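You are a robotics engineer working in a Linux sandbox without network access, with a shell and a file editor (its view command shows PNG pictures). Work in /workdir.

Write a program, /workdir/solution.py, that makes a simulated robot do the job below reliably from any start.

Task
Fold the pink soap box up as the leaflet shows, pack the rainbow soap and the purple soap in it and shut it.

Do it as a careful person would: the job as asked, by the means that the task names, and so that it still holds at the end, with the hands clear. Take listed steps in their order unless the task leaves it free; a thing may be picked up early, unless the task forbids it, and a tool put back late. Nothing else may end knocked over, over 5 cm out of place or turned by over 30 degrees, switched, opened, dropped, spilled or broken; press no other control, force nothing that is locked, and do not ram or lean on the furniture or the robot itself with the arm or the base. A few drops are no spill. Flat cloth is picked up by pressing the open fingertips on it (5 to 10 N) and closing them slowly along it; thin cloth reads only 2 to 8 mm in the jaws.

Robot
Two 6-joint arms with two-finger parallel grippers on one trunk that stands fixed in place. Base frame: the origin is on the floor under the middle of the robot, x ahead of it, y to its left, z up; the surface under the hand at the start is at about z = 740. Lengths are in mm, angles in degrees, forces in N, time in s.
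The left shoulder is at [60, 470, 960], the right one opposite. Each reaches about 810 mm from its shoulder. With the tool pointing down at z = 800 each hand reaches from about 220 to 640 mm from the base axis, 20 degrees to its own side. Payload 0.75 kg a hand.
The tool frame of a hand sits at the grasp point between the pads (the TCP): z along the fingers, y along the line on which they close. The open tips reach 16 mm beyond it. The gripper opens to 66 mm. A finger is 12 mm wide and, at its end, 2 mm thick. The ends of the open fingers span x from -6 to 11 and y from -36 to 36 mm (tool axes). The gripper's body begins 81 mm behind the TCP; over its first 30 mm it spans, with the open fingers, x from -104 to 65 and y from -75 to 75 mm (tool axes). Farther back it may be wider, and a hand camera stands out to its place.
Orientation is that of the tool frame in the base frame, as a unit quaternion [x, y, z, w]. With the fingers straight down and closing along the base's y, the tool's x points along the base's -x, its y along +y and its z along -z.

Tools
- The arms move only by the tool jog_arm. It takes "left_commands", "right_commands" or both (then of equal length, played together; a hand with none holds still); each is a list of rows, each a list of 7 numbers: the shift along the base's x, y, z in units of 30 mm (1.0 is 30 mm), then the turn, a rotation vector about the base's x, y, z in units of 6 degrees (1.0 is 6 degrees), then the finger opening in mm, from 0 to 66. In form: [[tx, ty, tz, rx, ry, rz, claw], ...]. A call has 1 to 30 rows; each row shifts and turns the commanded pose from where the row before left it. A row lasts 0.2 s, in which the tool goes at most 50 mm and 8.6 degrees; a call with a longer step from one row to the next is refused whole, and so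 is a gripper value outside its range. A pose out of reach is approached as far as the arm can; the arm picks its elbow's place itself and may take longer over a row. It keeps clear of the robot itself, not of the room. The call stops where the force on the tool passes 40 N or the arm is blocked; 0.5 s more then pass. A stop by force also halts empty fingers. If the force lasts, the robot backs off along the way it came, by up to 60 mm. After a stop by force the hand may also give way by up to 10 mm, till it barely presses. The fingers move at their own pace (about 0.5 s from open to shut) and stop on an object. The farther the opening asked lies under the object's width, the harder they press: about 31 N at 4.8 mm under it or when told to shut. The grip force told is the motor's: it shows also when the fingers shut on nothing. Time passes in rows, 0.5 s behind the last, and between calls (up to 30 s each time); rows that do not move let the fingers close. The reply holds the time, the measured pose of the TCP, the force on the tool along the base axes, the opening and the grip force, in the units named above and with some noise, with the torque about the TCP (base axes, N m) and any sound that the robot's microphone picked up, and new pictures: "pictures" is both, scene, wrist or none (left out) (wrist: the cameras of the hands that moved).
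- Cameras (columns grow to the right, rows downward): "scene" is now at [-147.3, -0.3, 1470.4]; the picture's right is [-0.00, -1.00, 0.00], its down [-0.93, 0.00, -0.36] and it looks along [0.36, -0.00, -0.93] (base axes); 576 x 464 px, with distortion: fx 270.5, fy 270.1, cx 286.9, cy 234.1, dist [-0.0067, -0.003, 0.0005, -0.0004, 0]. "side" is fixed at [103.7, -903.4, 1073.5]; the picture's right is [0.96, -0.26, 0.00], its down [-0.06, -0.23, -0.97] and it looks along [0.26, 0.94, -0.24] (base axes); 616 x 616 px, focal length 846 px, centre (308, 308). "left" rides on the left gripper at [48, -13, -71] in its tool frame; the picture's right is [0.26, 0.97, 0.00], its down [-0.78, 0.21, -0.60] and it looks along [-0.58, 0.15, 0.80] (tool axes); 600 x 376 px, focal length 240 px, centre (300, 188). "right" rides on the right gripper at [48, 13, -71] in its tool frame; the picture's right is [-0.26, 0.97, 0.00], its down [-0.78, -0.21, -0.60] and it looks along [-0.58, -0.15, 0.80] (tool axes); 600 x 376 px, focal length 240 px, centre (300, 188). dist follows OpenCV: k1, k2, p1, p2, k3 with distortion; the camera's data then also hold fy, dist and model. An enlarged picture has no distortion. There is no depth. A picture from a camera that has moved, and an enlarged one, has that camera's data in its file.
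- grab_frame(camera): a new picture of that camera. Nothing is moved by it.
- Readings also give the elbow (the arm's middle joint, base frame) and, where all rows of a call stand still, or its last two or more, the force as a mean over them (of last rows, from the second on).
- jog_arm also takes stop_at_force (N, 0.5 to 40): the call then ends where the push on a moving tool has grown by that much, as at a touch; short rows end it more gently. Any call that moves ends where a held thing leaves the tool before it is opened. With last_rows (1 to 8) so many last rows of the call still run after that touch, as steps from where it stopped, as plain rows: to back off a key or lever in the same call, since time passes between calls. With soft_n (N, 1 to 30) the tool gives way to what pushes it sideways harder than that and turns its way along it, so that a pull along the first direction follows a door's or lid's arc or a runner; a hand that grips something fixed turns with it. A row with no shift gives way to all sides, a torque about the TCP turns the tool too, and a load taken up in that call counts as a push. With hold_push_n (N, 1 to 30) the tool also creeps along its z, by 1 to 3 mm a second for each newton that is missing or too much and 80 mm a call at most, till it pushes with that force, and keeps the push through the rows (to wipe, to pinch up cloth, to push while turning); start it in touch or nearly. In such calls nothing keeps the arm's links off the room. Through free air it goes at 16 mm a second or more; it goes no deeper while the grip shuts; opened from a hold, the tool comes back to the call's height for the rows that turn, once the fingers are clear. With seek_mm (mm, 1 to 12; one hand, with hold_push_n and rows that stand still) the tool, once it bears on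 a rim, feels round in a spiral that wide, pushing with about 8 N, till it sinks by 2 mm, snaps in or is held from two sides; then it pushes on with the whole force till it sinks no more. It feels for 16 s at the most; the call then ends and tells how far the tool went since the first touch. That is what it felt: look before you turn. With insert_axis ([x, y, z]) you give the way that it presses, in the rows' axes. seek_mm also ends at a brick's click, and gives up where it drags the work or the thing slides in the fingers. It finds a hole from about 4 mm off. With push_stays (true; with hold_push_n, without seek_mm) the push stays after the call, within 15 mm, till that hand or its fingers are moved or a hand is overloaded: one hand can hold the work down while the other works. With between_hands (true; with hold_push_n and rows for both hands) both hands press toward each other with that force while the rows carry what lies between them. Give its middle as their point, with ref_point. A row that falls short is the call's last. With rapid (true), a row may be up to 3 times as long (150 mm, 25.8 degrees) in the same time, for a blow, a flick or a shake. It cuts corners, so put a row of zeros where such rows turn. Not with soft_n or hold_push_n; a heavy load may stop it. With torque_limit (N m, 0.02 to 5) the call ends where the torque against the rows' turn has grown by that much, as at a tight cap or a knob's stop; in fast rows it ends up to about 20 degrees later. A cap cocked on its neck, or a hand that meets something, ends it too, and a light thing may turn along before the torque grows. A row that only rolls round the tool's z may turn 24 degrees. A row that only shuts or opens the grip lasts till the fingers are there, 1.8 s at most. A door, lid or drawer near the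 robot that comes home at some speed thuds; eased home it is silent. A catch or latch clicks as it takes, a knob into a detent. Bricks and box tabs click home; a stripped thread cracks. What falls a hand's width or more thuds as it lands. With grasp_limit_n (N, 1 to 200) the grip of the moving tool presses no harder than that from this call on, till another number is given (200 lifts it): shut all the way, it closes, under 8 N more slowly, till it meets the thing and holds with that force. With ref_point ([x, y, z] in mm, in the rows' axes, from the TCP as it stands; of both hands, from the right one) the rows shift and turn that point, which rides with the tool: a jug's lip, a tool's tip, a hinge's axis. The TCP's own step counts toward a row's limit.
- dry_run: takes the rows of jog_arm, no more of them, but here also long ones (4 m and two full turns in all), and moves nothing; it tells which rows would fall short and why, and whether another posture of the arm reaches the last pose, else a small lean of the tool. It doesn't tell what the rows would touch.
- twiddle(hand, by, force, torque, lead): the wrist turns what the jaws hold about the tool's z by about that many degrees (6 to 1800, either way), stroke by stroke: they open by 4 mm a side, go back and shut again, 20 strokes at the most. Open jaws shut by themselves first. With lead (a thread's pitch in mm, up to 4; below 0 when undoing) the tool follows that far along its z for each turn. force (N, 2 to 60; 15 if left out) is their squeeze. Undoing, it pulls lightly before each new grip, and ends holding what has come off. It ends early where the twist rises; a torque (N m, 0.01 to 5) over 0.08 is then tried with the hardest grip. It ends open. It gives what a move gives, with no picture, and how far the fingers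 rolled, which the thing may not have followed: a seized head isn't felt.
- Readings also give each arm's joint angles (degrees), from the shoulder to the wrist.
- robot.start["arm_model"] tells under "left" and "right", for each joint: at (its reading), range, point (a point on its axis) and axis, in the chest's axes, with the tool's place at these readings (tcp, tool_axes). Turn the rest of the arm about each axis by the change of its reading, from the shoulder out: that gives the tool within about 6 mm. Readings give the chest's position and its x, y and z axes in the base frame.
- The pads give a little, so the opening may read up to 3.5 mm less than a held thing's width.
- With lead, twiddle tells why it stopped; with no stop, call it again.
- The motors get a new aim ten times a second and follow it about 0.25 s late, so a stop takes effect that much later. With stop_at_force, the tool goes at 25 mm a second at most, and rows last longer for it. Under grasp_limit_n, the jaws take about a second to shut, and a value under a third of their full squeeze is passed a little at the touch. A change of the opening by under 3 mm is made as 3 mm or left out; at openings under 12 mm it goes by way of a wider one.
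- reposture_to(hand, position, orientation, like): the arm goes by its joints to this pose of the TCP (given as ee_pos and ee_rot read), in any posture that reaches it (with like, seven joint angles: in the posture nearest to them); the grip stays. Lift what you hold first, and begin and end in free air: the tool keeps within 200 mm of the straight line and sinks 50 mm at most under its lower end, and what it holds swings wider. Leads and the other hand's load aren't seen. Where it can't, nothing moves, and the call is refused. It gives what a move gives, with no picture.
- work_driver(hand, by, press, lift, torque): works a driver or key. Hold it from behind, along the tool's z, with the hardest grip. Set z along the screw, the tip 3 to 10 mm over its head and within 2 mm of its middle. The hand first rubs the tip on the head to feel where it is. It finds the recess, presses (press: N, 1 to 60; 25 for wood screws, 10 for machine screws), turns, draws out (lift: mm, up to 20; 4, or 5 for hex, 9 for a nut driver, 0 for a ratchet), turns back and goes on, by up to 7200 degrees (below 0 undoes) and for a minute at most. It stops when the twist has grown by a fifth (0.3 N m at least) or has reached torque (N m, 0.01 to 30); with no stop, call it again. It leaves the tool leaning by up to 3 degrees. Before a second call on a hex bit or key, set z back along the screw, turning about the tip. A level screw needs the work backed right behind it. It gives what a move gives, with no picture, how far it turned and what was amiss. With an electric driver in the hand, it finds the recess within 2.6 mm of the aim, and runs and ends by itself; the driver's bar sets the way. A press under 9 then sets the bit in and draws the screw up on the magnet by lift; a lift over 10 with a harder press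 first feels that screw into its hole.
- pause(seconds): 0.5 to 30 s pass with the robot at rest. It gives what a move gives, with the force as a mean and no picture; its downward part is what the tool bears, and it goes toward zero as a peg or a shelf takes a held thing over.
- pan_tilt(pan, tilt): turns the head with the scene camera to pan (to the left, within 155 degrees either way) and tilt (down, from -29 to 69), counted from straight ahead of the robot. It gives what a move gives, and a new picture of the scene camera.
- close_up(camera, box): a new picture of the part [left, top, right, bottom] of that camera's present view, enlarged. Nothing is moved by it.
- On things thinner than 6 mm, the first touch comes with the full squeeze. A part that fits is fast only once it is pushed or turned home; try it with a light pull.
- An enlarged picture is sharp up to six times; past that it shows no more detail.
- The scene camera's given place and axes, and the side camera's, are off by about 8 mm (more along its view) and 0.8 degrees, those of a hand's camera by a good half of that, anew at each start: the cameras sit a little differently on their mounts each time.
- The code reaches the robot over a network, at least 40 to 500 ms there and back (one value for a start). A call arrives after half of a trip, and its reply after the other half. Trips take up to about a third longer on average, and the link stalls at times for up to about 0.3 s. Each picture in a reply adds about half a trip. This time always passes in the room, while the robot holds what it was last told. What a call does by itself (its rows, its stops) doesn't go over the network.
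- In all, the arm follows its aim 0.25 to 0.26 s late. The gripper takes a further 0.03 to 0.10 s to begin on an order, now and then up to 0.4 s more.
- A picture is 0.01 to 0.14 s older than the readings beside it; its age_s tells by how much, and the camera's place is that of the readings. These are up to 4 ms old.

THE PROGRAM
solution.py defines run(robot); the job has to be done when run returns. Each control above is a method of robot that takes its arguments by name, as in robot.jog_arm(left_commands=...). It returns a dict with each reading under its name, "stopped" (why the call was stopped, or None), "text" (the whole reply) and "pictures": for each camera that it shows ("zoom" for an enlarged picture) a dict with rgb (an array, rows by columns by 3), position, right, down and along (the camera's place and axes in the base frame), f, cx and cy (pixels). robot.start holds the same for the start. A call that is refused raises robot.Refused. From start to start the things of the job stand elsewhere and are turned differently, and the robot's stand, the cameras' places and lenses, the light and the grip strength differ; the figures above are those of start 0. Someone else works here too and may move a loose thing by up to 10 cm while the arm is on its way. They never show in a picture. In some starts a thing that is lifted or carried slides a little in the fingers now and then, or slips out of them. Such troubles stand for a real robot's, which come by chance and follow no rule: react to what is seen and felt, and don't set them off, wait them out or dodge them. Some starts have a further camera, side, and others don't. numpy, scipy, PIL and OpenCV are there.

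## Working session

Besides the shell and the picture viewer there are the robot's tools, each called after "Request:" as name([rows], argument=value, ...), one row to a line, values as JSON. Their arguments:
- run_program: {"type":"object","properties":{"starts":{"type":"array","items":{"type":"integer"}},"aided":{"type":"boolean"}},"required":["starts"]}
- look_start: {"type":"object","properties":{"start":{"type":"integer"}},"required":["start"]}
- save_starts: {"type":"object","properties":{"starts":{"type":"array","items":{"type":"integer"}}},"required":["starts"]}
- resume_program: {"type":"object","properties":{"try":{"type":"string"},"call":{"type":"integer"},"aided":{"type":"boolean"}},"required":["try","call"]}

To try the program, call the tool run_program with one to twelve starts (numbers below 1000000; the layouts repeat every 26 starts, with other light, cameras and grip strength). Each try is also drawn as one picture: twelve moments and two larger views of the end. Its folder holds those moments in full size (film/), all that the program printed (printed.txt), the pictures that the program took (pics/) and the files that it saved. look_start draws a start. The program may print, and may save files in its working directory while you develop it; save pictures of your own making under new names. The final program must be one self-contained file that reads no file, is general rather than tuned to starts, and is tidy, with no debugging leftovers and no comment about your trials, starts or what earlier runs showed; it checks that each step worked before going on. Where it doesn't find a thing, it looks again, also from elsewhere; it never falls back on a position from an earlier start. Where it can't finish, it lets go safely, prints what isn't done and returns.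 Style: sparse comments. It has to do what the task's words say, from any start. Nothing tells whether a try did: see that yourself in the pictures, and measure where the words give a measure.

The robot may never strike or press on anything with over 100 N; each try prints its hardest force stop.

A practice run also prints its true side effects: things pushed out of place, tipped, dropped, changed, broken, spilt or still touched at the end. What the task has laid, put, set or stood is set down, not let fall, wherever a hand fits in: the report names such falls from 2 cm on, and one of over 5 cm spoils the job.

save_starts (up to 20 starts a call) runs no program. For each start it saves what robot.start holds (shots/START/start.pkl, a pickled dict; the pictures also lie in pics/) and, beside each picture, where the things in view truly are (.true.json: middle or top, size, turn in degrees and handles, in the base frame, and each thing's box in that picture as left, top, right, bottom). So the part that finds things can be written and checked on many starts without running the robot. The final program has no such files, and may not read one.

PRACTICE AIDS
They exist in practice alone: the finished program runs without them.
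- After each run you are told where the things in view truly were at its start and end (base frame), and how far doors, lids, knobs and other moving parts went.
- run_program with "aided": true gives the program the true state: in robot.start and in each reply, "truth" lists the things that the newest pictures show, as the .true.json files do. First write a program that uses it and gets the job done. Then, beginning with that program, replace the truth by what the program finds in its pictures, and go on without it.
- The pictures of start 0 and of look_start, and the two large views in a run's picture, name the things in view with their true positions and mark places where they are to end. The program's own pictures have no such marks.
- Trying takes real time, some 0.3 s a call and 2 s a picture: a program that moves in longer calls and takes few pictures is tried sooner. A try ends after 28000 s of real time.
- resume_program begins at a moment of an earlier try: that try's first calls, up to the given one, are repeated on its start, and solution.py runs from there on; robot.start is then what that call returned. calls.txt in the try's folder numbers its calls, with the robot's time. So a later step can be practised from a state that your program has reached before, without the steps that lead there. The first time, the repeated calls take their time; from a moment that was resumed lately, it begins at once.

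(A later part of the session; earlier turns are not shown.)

```bash
cd /workdir && wc -l src/*.py dev/*.py && cat src/a_core.py
```

```text
   484 src/a_core.py
   118 src/b_card.py
   288 src/c_vision.py
    61 src/d_calib.py
   244 src/e_plan.py
   573 src/f_job.py
    11 src/g_run.py
    20 dev/a3.py
    10 dev/a3b.py
    23 dev/a4.py
    29 dev/a5.py
    28 dev/a6.py
    36 dev/a7.py
     6 dev/build.py
    21 dev/col.py
    27 dev/e1.py
    28 dev/e2.py
    27 dev/e3.py
    22 dev/e4.py
     8 dev/front.py
     6 dev/full.py
    12 dev/g1.py
    49 dev/geo.py
   106 dev/harness.py
    12 dev/lay.py
    20 dev/lay2.py
    45 dev/lib.py
    70 dev/lib0.py
   143 dev/lid.py
     5 dev/lt.py
    14 dev/mont.py
    14 dev/pinch.py
    54 dev/pre.py
    10 dev/rect.py
     9 dev/s1.py
    50 dev/shut.py
    75 dev/shut_ok.py
     3 dev/strict.py
    12 dev/t1.py
    12 dev/t10.py
    35 dev/t2.py
    17 dev/t3.py
    12 dev/t4.py
    13 dev/t5.py
     6 dev/t6.py
    12 dev/t7.py
    27 dev/t8.py
    12 dev/t9.py
    12 dev/t_find.py
    12 dev/tv.py
    57 dev/vis0.py
    20 dev/x1.py
    21 dev/x10.py
    30 dev/x11.py
    22 dev/x12.py
    39 dev/x13.py
    17 dev/x14.py
    46 dev/x15.py
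    19 dev/x16.py
    14 dev/x17.py
    41 dev/x18.py
    26 dev/x19.py
    27 dev/x2.py
    26 dev/x20.py
    22 dev/x21.py
    65 dev/x22.py
    75 dev/x23.py
    26 dev/x3.py
    10 dev/x4.py
    14 dev/x5.py
    31 dev/x6.py
    17 dev/x7.py
     7 dev/x8.py
    19 dev/x9.py
    11 dev/y1.py
  3645 total
"""Folds the pink mailer box, packs both soaps and shuts the lid."""
import re
from contextlib import suppress
from functools import lru_cache
from itertools import permutations, product

import cv2
import numpy as np
from scipy import ndimage, sparse
from scipy.optimize import least_squares
from scipy.sparse.csgraph import dijkstra
from scipy.spatial import cKDTree
from scipy.spatial.transform import Rotation

TABLE = 740.0
UP = np.array([0.0, 0.0, 1.0])
NO_FORCE = np.zeros(3)
TIP = np.array([2.7, 0.0, 16.0])  # middle between the finger ends, tool frame


class Failed(Exception):
    pass


class Slipped(Failed):
    pass


def vec(*v):
    return np.array(v, float)


def unit(v):
    return np.asarray(v, float) / np.linalg.norm(v)


def cross(a, b):
    return vec(a[1] * b[2] - a[2] * b[1], a[2] * b[0] - a[0] * b[2], a[0] * b[1] - a[1] * b[0])


def exp3(w):
    return cv2.Rodrigues(np.asarray(w, float))[0]


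def log3(R):
    v = vec(R[2, 1] - R[1, 2], R[0, 2] - R[2, 0], R[1, 0] - R[0, 1]) / 2
    s, c = np.linalg.norm(v), (np.trace(R) - 1) / 2
    if c < -0.99:
        return Rotation.from_matrix(R).as_rotvec()
    return v if s < 1e-9 else v * np.arctan2(s, c) / s


def turn(axis, degrees):
    return exp3(unit(axis) * np.radians(degrees))


def wrap(degrees):
    return (degrees + 180) % 360 - 180


def sind(a):
    return np.sin(np.radians(a))


def cosd(a):
    return np.cos(np.radians(a))


class Pose:
    def __init__(self, p, R=np.eye(3)):
        self.p, self.R = np.array(p, float), R

    def __mul__(self, other):
        return Pose(self.p + self.R @ other.p, self.R @ other.R)

    def __call__(self, points):
        return np.asarray(points, float) @ self.R.T + self.p

    def inv(self):
        return Pose(-self.R.T @ self.p, self.R.T)

    def shifted(self, *d):
        return Pose(self.p + np.ravel(d), self.R)

    def to(self, other):
        return np.r_[other.p - self.p, log3(other.R @ self.R.T)]

    def step(self, d):
        return Pose(self.p + d[:3], exp3(d[3:]) @ self.R)

    def swung(self, point, axis, degrees):
        R = turn(axis, degrees)
        return Pose(point + R @ (self.p - point), R @ self.R)

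    @property
    def yaw(self):
        return np.degrees(np.arctan2(self.R[1, 0], self.R[0, 0]))


ORIGIN = Pose((0, 0, 0))


def flat_pose(x, y, yaw):
    return Pose([x, y, TABLE], turn(UP, yaw))


def aim(heading, lean, roll=0.0):
    """Tool axes for fingers that lean from straight down toward a heading.

    At roll 0 the jaws close crosswise to the heading, with the camera below the fingers.
    """
    return turn(UP, heading) @ turn((0, 1, 0), 180 - lean) @ turn(UP, roll)


def heading_of(direction):
    return np.degrees(np.arctan2(direction[1], direction[0]))


def placed(point, R, on_hand):
    return Pose(point - R @ np.array(on_hand, float), R)


@lru_cache
def hand_points(opening, spacing=12):
    """Points that fill the hand. Its parts are given by cross sections: x from, to, y from, to, way behind the ends."""
    parts = [[(-22, 22, -77, 77, 85), (-42, 28, -77, 77, 115)], [(30, 62, -26, 26, 84), (30, 62, -26, 26, 112)],
             [(-113, -105, -25, 25, 103), (-126, -40, -25, 25, 127), (-76, -40, -25, 25, 152)],
             [(-48, 30, -28, 28, 115), (-48, 30, -28, 28, 235)]]
    finger = vec((-5, 5, 0, 2, 0), (-30, 28, 4.5, 27, 57), (-24, 24, 4.5, 27, 85)) + vec(0, 0, 1, 1, 0) * opening / 2
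    parts += [finger, finger * (1, 1, -1, -1, 1)]
    between = lambda a, b, length: np.linspace(a, b, int(abs(length) / spacing) + 2)
    return np.unique([(x, y, -depth) for part in parts for a, b in zip(part, part[1:])
                      for x0, x1, y0, y1, depth in between(a, b, b[4] - a[4])
                      for x in between(x0, x1, x1 - x0) for y in between(y0, y1, y1 - y0)], axis=0)


def yawed(degrees):
    c, s = cosd(degrees), sind(degrees)
    return np.stack([c, -s, 0 * c, s, c, 0 * c, 0 * c, 0 * c, 0 * c + 1], -1).reshape(*np.shape(degrees), 3, 3)


class Arm:
    """Kinematics, calibration and friction feed-forward of one arm. Poses are those of the finger ends."""

    JOINTS = [0, 1, 3, 4, 5, 6]
    BAND = np.radians([0.2, 0.55, 0.45, 0.15, 0.18, 0.15])
    BAND_PER_NM = np.radians([0, 0.075, 0, 0, 0, 0])
    SAG_PER_NM = np.radians([0, 0.17, 0.085, 0, 0, 0])
    STIFFNESS = vec(140, 260, 230, 60, 60, 30)
    # joint zeros, link lag, link sag (degrees), camera shift (mm), camera turn (degrees)
    CAL_MEAN = np.r_[np.zeros(6), -0.05, -0.15, -0.15, -0.12, -0.05, -0.1, np.zeros(8)]
    CAL_SD = np.r_[1, 1, 1, 2.5, 2.5, 2.5, np.full(6, 0.05), 0.06, 0.15, np.full(3, 4.0), np.full(3, 0.35)]

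    def __init__(self, start, name):
        model, chest = start["arm_model"][name], np.array(start["chest position"])
        self.name, self.sign = name, 1 if name == "left" else -1
        self.zero = np.radians(model["at"])[self.JOINTS]
        self.limits = np.radians(model["range"])[self.JOINTS]
        self.points = np.array(model["point"])[self.JOINTS] + chest
        self.axes = np.array([unit(model["axis"][j]) for j in self.JOINTS])
        axes = Rotation.from_matrix(np.array(model["tool_axes"]).T).as_matrix()
        self.home = Pose(model["tcp"] + chest, axes)
        self.stretched = self.fk(np.zeros(6))
        self.rest = Pose((380, 470 * self.sign, 950), aim(0, 10))
        self.cal = self.CAL_MEAN.copy()
        self.side = np.zeros(6)
        self.read(start)
        self.claw = 66.0
        self.trim = np.zeros(18)  # offset of the command, friction band, local rest
        self.trim_cov = np.diag(np.radians([0] * 6 + [0.1, 0.2, 0.1] + [0.06] * 9) ** 2)
        self.give_in()
        self.guess_command()

    def read(self, reply):
        get = lambda key: np.array(reply[f"{self.name}_{key}"], float)
        tcp = Pose(get("ee_pos"), Rotation.from_quat(get("ee_rot")).as_matrix())
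        self.q = self.ik(tcp, np.radians(get("joint angles"))[self.JOINTS])[0]
        self.force, self.width = get("ft_force"), float(get("gripper_width"))

    def give_in(self):
        self.goal, self.load, self.strain = self.q.copy(), NO_FORCE, np.zeros(6)

    def guess_command(self, unplayed=None):
        """Takes the robot's commanded pose from the readings, or by going back over rows. The filter finds what is off."""
        if unplayed is None:
            self.sent, self.trim[:6] = self.fk(self.q - self.SAG_PER_NM * self.gravity(self.q))[0], 0
        for row in reversed(unplayed or []):
            self.sent = self.sent.step(-np.r_[np.multiply(row[:3], 30), np.radians(row[3:6]) * 6])
        self.trim_cov[:6] = self.trim_cov[:, :6] = 0
        self.trim_cov[:6, :6] = np.diag(np.r_[2, 2, 6, np.radians([0.7] * 3)] ** 2)

    def fk(self, q):
        R, t, axes, points = np.eye(3), np.zeros(3), [], []
        for axis, point, angle in zip(self.axes, self.points, q - self.zero):
            axes.append(R @ axis)
            points.append(R @ point + t)
            R = R @ exp3(axis * angle)
            t = points[-1] - R @ point
        return Pose(t, R) * self.home, np.array(axes), np.array(points)

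    def jacobian(self, q, offset=np.zeros(3)):
        tcp, axes, points = self.fk(q)
        return tcp, np.r_[np.cross(axes, tcp(offset) - points).T, axes.T]

    def ik(self, tcp, q):
        weight = vec(1, 1, 1, 200, 200, 200)
        for _ in range(40):
            now, J = self.jacobian(q)
            error, J = now.to(tcp) * weight, J * weight[:, None]
            if np.linalg.norm(error) < 0.02:
                break
            d = np.linalg.solve(J.T @ J + 4 * np.eye(6), J.T @ error)
            q = np.clip(q + d * min(1, 0.3 / np.abs(d).max()), *self.limits.T)
        return q, np.linalg.norm(error)

    def gravity(self, q):
        tcp, axes, p = self.fk(q)
        fore = 0.9 * (p[2] + p[4]) / 2 + 0.3 * p[5] + 0.7 * tcp((0, 0, -100))
        moments = fore + 0.8 * (p[1] + p[2]) / 2 - 2.7 * p[1], fore - 1.9 * p[2]
        return vec(0, *[-0.0098 * axes[j + 1] @ cross(m, UP) for j, m in enumerate(moments)], 0, 0, 0)

    def slack(self, gravity, side, cal):
        sag = vec(0, cal[12] * (gravity[1] - 7.5), cal[13] * (gravity[2] - 4), 0, 0, 0)
        return np.radians(cal[:6] + cal[6:12] * side + sag)

    def true_tcp(self, q, side, cal):
        return self.fk(q + self.slack(self.gravity(q), side, cal))[0]

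    @property
    def pose(self):
        return self.true_tcp(self.q, self.side, self.cal) * Pose(TIP)

    @property
    def target(self):
        return self.true_tcp(self.goal, self.side, self.cal) * Pose(TIP)

    def mount(self, view):
        return self.fk(self.q)[0].inv() * view.pose

    def camera(self, mount, q=None, side=None, cal=None):
        q, side, cal = (self.q, self.side, self.cal) if q is None else (q, side, cal)
        return self.true_tcp(q, side, cal) * mount.step(np.r_[cal[14:17], np.radians(cal[17:])])

    def trim_matrix(self, q, side):
        tcp, J = self.jacobian(q)
        weight = vec(1, 1, 1, 200, 200, 200)
        J = J * weight[:, None]
        inverse = np.linalg.solve(J.T @ J + 400 * np.eye(6), J.T) * weight
        return np.c_[inverse[:, :3], inverse[:, 3:] @ tcp.R, np.diag(side), np.eye(6)]

    def motor_aim(self, q, side, load):
        g = self.gravity(q)
        push = self.jacobian(q, TIP)[1][:3].T @ load / 1000 / self.STIFFNESS
        band = self.BAND + self.BAND_PER_NM * np.abs(g)
        return q + band * side - self.SAG_PER_NM * g + push + self.strain + self.trim_matrix(q, side) @ self.trim

    def learn(self, moved):
        """After a move through free air, what is left of the error trims the feed-forward."""
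        drift = np.radians(0.1) * min(1.0, np.abs(moved).max() / 0.3 + 0.2)
        self.trim_cov[12:, 12:] += np.eye(6) * drift ** 2
        sliding = np.abs(self.side) > 0.99
        if sliding.any():
            H = self.trim_matrix(self.goal, self.side)[sliding]
            gain = self.trim_cov @ H.T @ np.linalg.inv(H @ self.trim_cov @ H.T + np.eye(len(H)) * np.radians(0.07) ** 2)
            self.trim += gain @ np.clip((self.goal - self.q)[sliding], -0.03, 0.03)
            self.trim_cov -= gain @ H @ self.trim_cov

    def absorb(self, limit):
        """What the joints lag behind under a load is kept as a lead of the command, up to a force."""
        strain = self.strain + self.goal - self.q
        J = self.jacobian(self.q, TIP)[1][:3]
        force = np.linalg.solve(J @ (J / self.STIFFNESS).T / 1000, J @ strain)
        self.strain, self.goal = strain * min(1, limit / (np.linalg.norm(force) + 1e-6)), self.q.copy()
        return np.linalg.norm(force)

    def trace(self, poses, speed):
        """Link angles along straight lines through the poses."""
        now, path = self.target, []
        q = self.goal + self.slack(self.gravity(self.goal), self.side, self.cal)
        for pose in poses:
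            d = now.to(pose)
            n = int(np.ceil(max(np.linalg.norm(d[:3]) / speed, np.linalg.norm(d[3:]) / min(0.1, speed / 90), 1e-3)))
            for k in range(1, n + 1):
                q, miss = self.ik(now.step(d * k / n) * Pose(-TIP), q)
                if miss > 3:
                    raise Failed(f"the {self.name} hand can't reach {pose.p.round()}")
                path.append(q)
            now = pose
        return path

    def postures(self, p, R):
        """Joint angles (degrees) for many poses at once, and the weight's moment on the shoulder."""
        tcp, _, joints = self.stretched
        upper, fore = joints[2] - joints[1], np.linalg.norm(joints[4] - joints[2])
        hand = tcp(TIP) - joints[4]
        wrist = p - R @ hand - joints[1]
        azimuth, out = heading_of(wrist.T), np.hypot(wrist[:, 0], wrist[:, 1])
        span, length = np.linalg.norm(wrist, axis=1), np.linalg.norm(upper)
        corner = lambda a, b: np.degrees(np.arccos(np.clip((a * a + span * span - b * b) / (2 * a * span), -1, 1)))
        slope = np.degrees(np.arctan2(out, wrist[:, 2]))
        rise, dip = slope - corner(length, fore), slope + corner(fore, length)
        shoulder = rise - heading_of(upper[[2, 0]])
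        M = yawed(-azimuth) @ R
        s, c = sind(dip)[:, None], cosd(dip)[:, None]
        x, y, z = c * M[:, 0] - s * M[:, 2], M[:, 1], s * M[:, 0] + c * M[:, 2]
        q = np.c_[-azimuth, shoulder, dip - shoulder, -heading_of([x[:, 2], y[:, 2]]),
                  np.degrees(np.arccos(np.clip(z[:, 2], -1, 1))), -heading_of([-z[:, 0], z[:, 1]])]
        q[:, [0, 3, 5]] *= self.sign
        return q, 0.0098 * (0.85 * length * sind(rise) + 1.45 * out + 102 * M[:, 0, 2])

    def route(self, pose, detour):
        """Poses on the way that the joints would take, raised so that it doesn't sag, and shifted by a detour."""
        end, start = np.radians(self.postures(pose.p[None], pose.R[None])[0][0]), self.target
        way = [start.shifted(detour)]
        for k in np.linspace(0, 1, int(np.abs(end - self.goal).max() / 0.4) + 2)[1:-1]:
            at = self.fk(self.goal + k * (end - self.goal))[0] * Pose(TIP)
            at.p[2] = max(at.p[2], start.p[2] + k * (pose.p[2] - start.p[2]))
            way.append(at.shifted(detour))
        way.append(pose.shifted(detour))
        return way + [pose] if np.any(detour) else way[1:]

    def stay(self, count, claw=None, load=None):
        return self.rows([self.target] * count, claw=claw, load=load)

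    def row(self, q):
        tcp = self.fk(q)[0]
        d, self.sent = self.sent.to(tcp), tcp
        n = int(max(np.linalg.norm(d[:3]) / 48, np.degrees(np.linalg.norm(d[3:])) / 8.4)) + 1
        return [[*map(float, d[:3] / 30 / n), *map(float, np.degrees(d[3:]) / 6 / n), float(self.claw)]] * n

    def rows(self, poses, speed=10.0, claw=None, load=None):
        """Rows through the poses. Speed is in mm a row; load is the force to exert by the end."""
        rows, path = [], self.trace(poses, speed)
        link = self.goal + self.slack(self.gravity(self.goal), self.side, self.cal)
        load0, load1 = self.load, self.load if load is None else np.array(load, float)
        self.claw = self.claw if claw is None else claw
        relax = 0 if load is None else self.strain / len(path)
        for k, q in enumerate(path):
            side = np.clip(self.side + (q - link) / np.radians(0.05), -1, 1)
            # Joints that turn back are first taken across their dead band.
            if np.abs(side - self.side)[:3].max() > 1 and np.abs(q - link).max() < 0.04:
                here = link - self.slack(self.gravity(self.goal), side, self.cal)
                rows += self.row(self.motor_aim(here, side, self.load))
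            self.side, link = side, q
            self.load, self.strain = load0 + (load1 - load0) * (k + 1) / len(path), self.strain - relax
            self.goal = q - self.slack(self.gravity(self.goal), side, self.cal)
            rows += self.row(self.motor_aim(self.goal, side, self.load))
        return rows


class Rig:
    def __init__(self, robot):
        self.robot = robot
        self.left, self.right = Arm(robot.start, "left"), Arm(robot.start, "right")
        self.arms = self.left, self.right
        self.room = None
        self.grey = {}

    def other(self, arm):
        return self.right if arm is self.left else self.left

    @staticmethod
    def pad(rows):
        length = max(map(len, rows.values()))
        for arm, own in rows.items():
            own += [[0.0] * 6 + [float(arm.claw)]] * (length - len(own))
        return length

    def send(self, rows, **options):
        for k in range(0, self.pad(rows), 30):
            reply = self.robot.jog_arm(**{f"{arm.name}_commands": own[k:k + 30] for arm, own in rows.items()}, **options)
            for arm in self.arms:
                arm.read(reply)
            if reply["stopped"]:
                LOG("STOP", reply["stopped"][:90], "now the measured" in reply["stopped"])  #DEV
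                self.after_stop(rows)
                raise (Slipped if "left the tool" in reply["stopped"] else Failed)(reply["stopped"])
            if "out of reach" in reply["text"]:
                LOG("REACH", [l[:200] for l in reply["text"].split("\n") if "out of reach" in l])  #DEV
                played = k + int(re.search(r"out of reach.*?row (\d+)", reply["text"])[1]) - 1
                for arm, own in rows.items():
                    arm.guess_command(own[played:] if arm.load.any() else None)
                    arm.give_in()
                raise Failed("a pose was out of reach")
        return reply

    def after_stop(self, moved):
        """A stop sets the command of both arms to where they are. An arm that was only pressing presses again."""
        for arm in self.arms:
            arm.guess_command()
            if arm in moved:
                arm.give_in()
        for arm in self.arms:
            if arm.load.any():
                load, arm.load = arm.load, NO_FORCE
                self.send({arm: arm.stay(4, load=load)})

    def move(self, arm, *poses, speed=25.0, claw=None, load=None, free=False):
        """Free tells that nothing is touched, so that the move may trim the feed-forward."""
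        before = arm.goal
        reply = self.send({arm: arm.rows(poses or [arm.target], speed, claw, load)})
        if free:
            lag = np.linalg.norm(arm.pose.p - arm.target.p)
            if lag > 7: LOG("LAG", arm.name, arm.pose.p - arm.target.p)  #DEV
            if lag > 25:
                arm.give_in()
                arm.guess_command()
                raise Failed(f"the {arm.name} hand is held up")
            arm.learn(arm.goal - before)

    def travel(self, arm, pose, *then, claw=None, speed=35):
        """Goes through free air, by a detour where the short way comes too near the other hand or the room."""
        other = self.other(arm)
        tree, hand = cKDTree(other.pose(hand_points(round(other.width)))), hand_points(round(max(arm.width, claw or 0)), 30)
        options = []
        for x, y, z in ((0, 0, 0), (0, 0, 50), (0, 70, 30), (-50, 70, 80), (0, 150, 60), (-100, 120, 140)):
            with suppress(Failed):
                route = arm.route(pose, vec(x, y * arm.sign, z))
                points = np.array([arm.fk(q)[0](hand + TIP) for q in arm.trace(route, 35)])
                gaps = tree.query(points, distance_upper_bound=40)[0].min(1)
                if self.room:
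                    gaps = np.minimum(gaps, self.room.clearance(points).min(1))
                options.append((gaps.min(), route))
                if gaps.min() >= min(30, gaps[0] - 2, gaps[-1] - 2):
                    break
        gap, route = max(options, key=lambda option: option[0], default=(0, None))
        if len(options) > 1: LOG("detour", arm.name, [o[0] for o in options])  #DEV
        if route is None:
            raise Failed(f"the {arm.name} hand finds no way to {pose.p.round()}")
        self.move(arm, *route, *then, speed=speed, claw=claw, free=True)

    def park(self, arm):
        if np.linalg.norm(arm.target.p - arm.rest.p) > 30:
            self.travel(arm, arm.rest, speed=45)

    def move_together(self, arms, stations, speed, load=None):
        """The hands pass stations in step; each station has a pose for each hand."""
        rows = {arm: [] for arm in arms}
        for poses in stations:
            for arm, pose in zip(arms, poses):
                rows[arm] += arm.rows([pose], speed, 0, load)
            self.pad(rows)
        self.send(rows)

    def servo(self, arm, pose, limit=10, claw=None, tolerance=1.5, tries=3):
        """Goes to a pose against a load that isn't known. Gives the distance that is left."""
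        for _ in range(tries):
            force = arm.absorb(limit)
            with suppress(Slipped):
                self.move(arm, pose, speed=5, claw=claw)
            miss = np.linalg.norm(arm.pose.p - pose.p)
            self.servoed = force, _  #DEV
            if miss < tolerance:
                break
        return miss

    def press(self, arm, pose, force):
        """Sets the hand down at a pose and presses till the force reads as asked."""
        self.send({arm: arm.rows([pose], 4) + arm.stay(3, load=-0.45 * force * UP)})
        for _ in range(3):
            missing = force - arm.force[2]
            LOG("press", arm.name, arm.load[2], arm.force)  #DEV
            if abs(missing) < 3:
                break
            self.send({arm: arm.stay(2, load=np.clip(arm.load[2] - 0.65 * missing, -1.2 * force, -5) * UP)})

    def grab(self, arm):
        return View(self.robot.grab_frame(camera=arm.name)["pictures"][arm.name], self.grey.get(arm.name))

    def look(self, arm):
        """A picture from the hand's camera, placed by the calibrated arm."""
        view = self.grab(arm)
        view.pose = arm.camera(arm.mount(view))
        view.hide_fingers(arm.pose, arm.width)
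        return view

    def overview(self):
        for arm in self.arms:
            self.park(arm)
        wide = View(self.robot.pan_tilt(pan=0, tilt=53)["pictures"]["scene"])
        uv = wide.project([(x, y, TABLE) for x in (215, 720) for y in (-430, 480)])
        picture = self.robot.close_up(camera="scene", box=np.r_[uv.min(0), uv.max(0)].tolist())["pictures"]["zoom"]
        table = [(x, y, TABLE) for x in range(260, 560, 10) for y in range(-300, 560, 10)]
        return View(picture, View(picture).grey_at(table))
```

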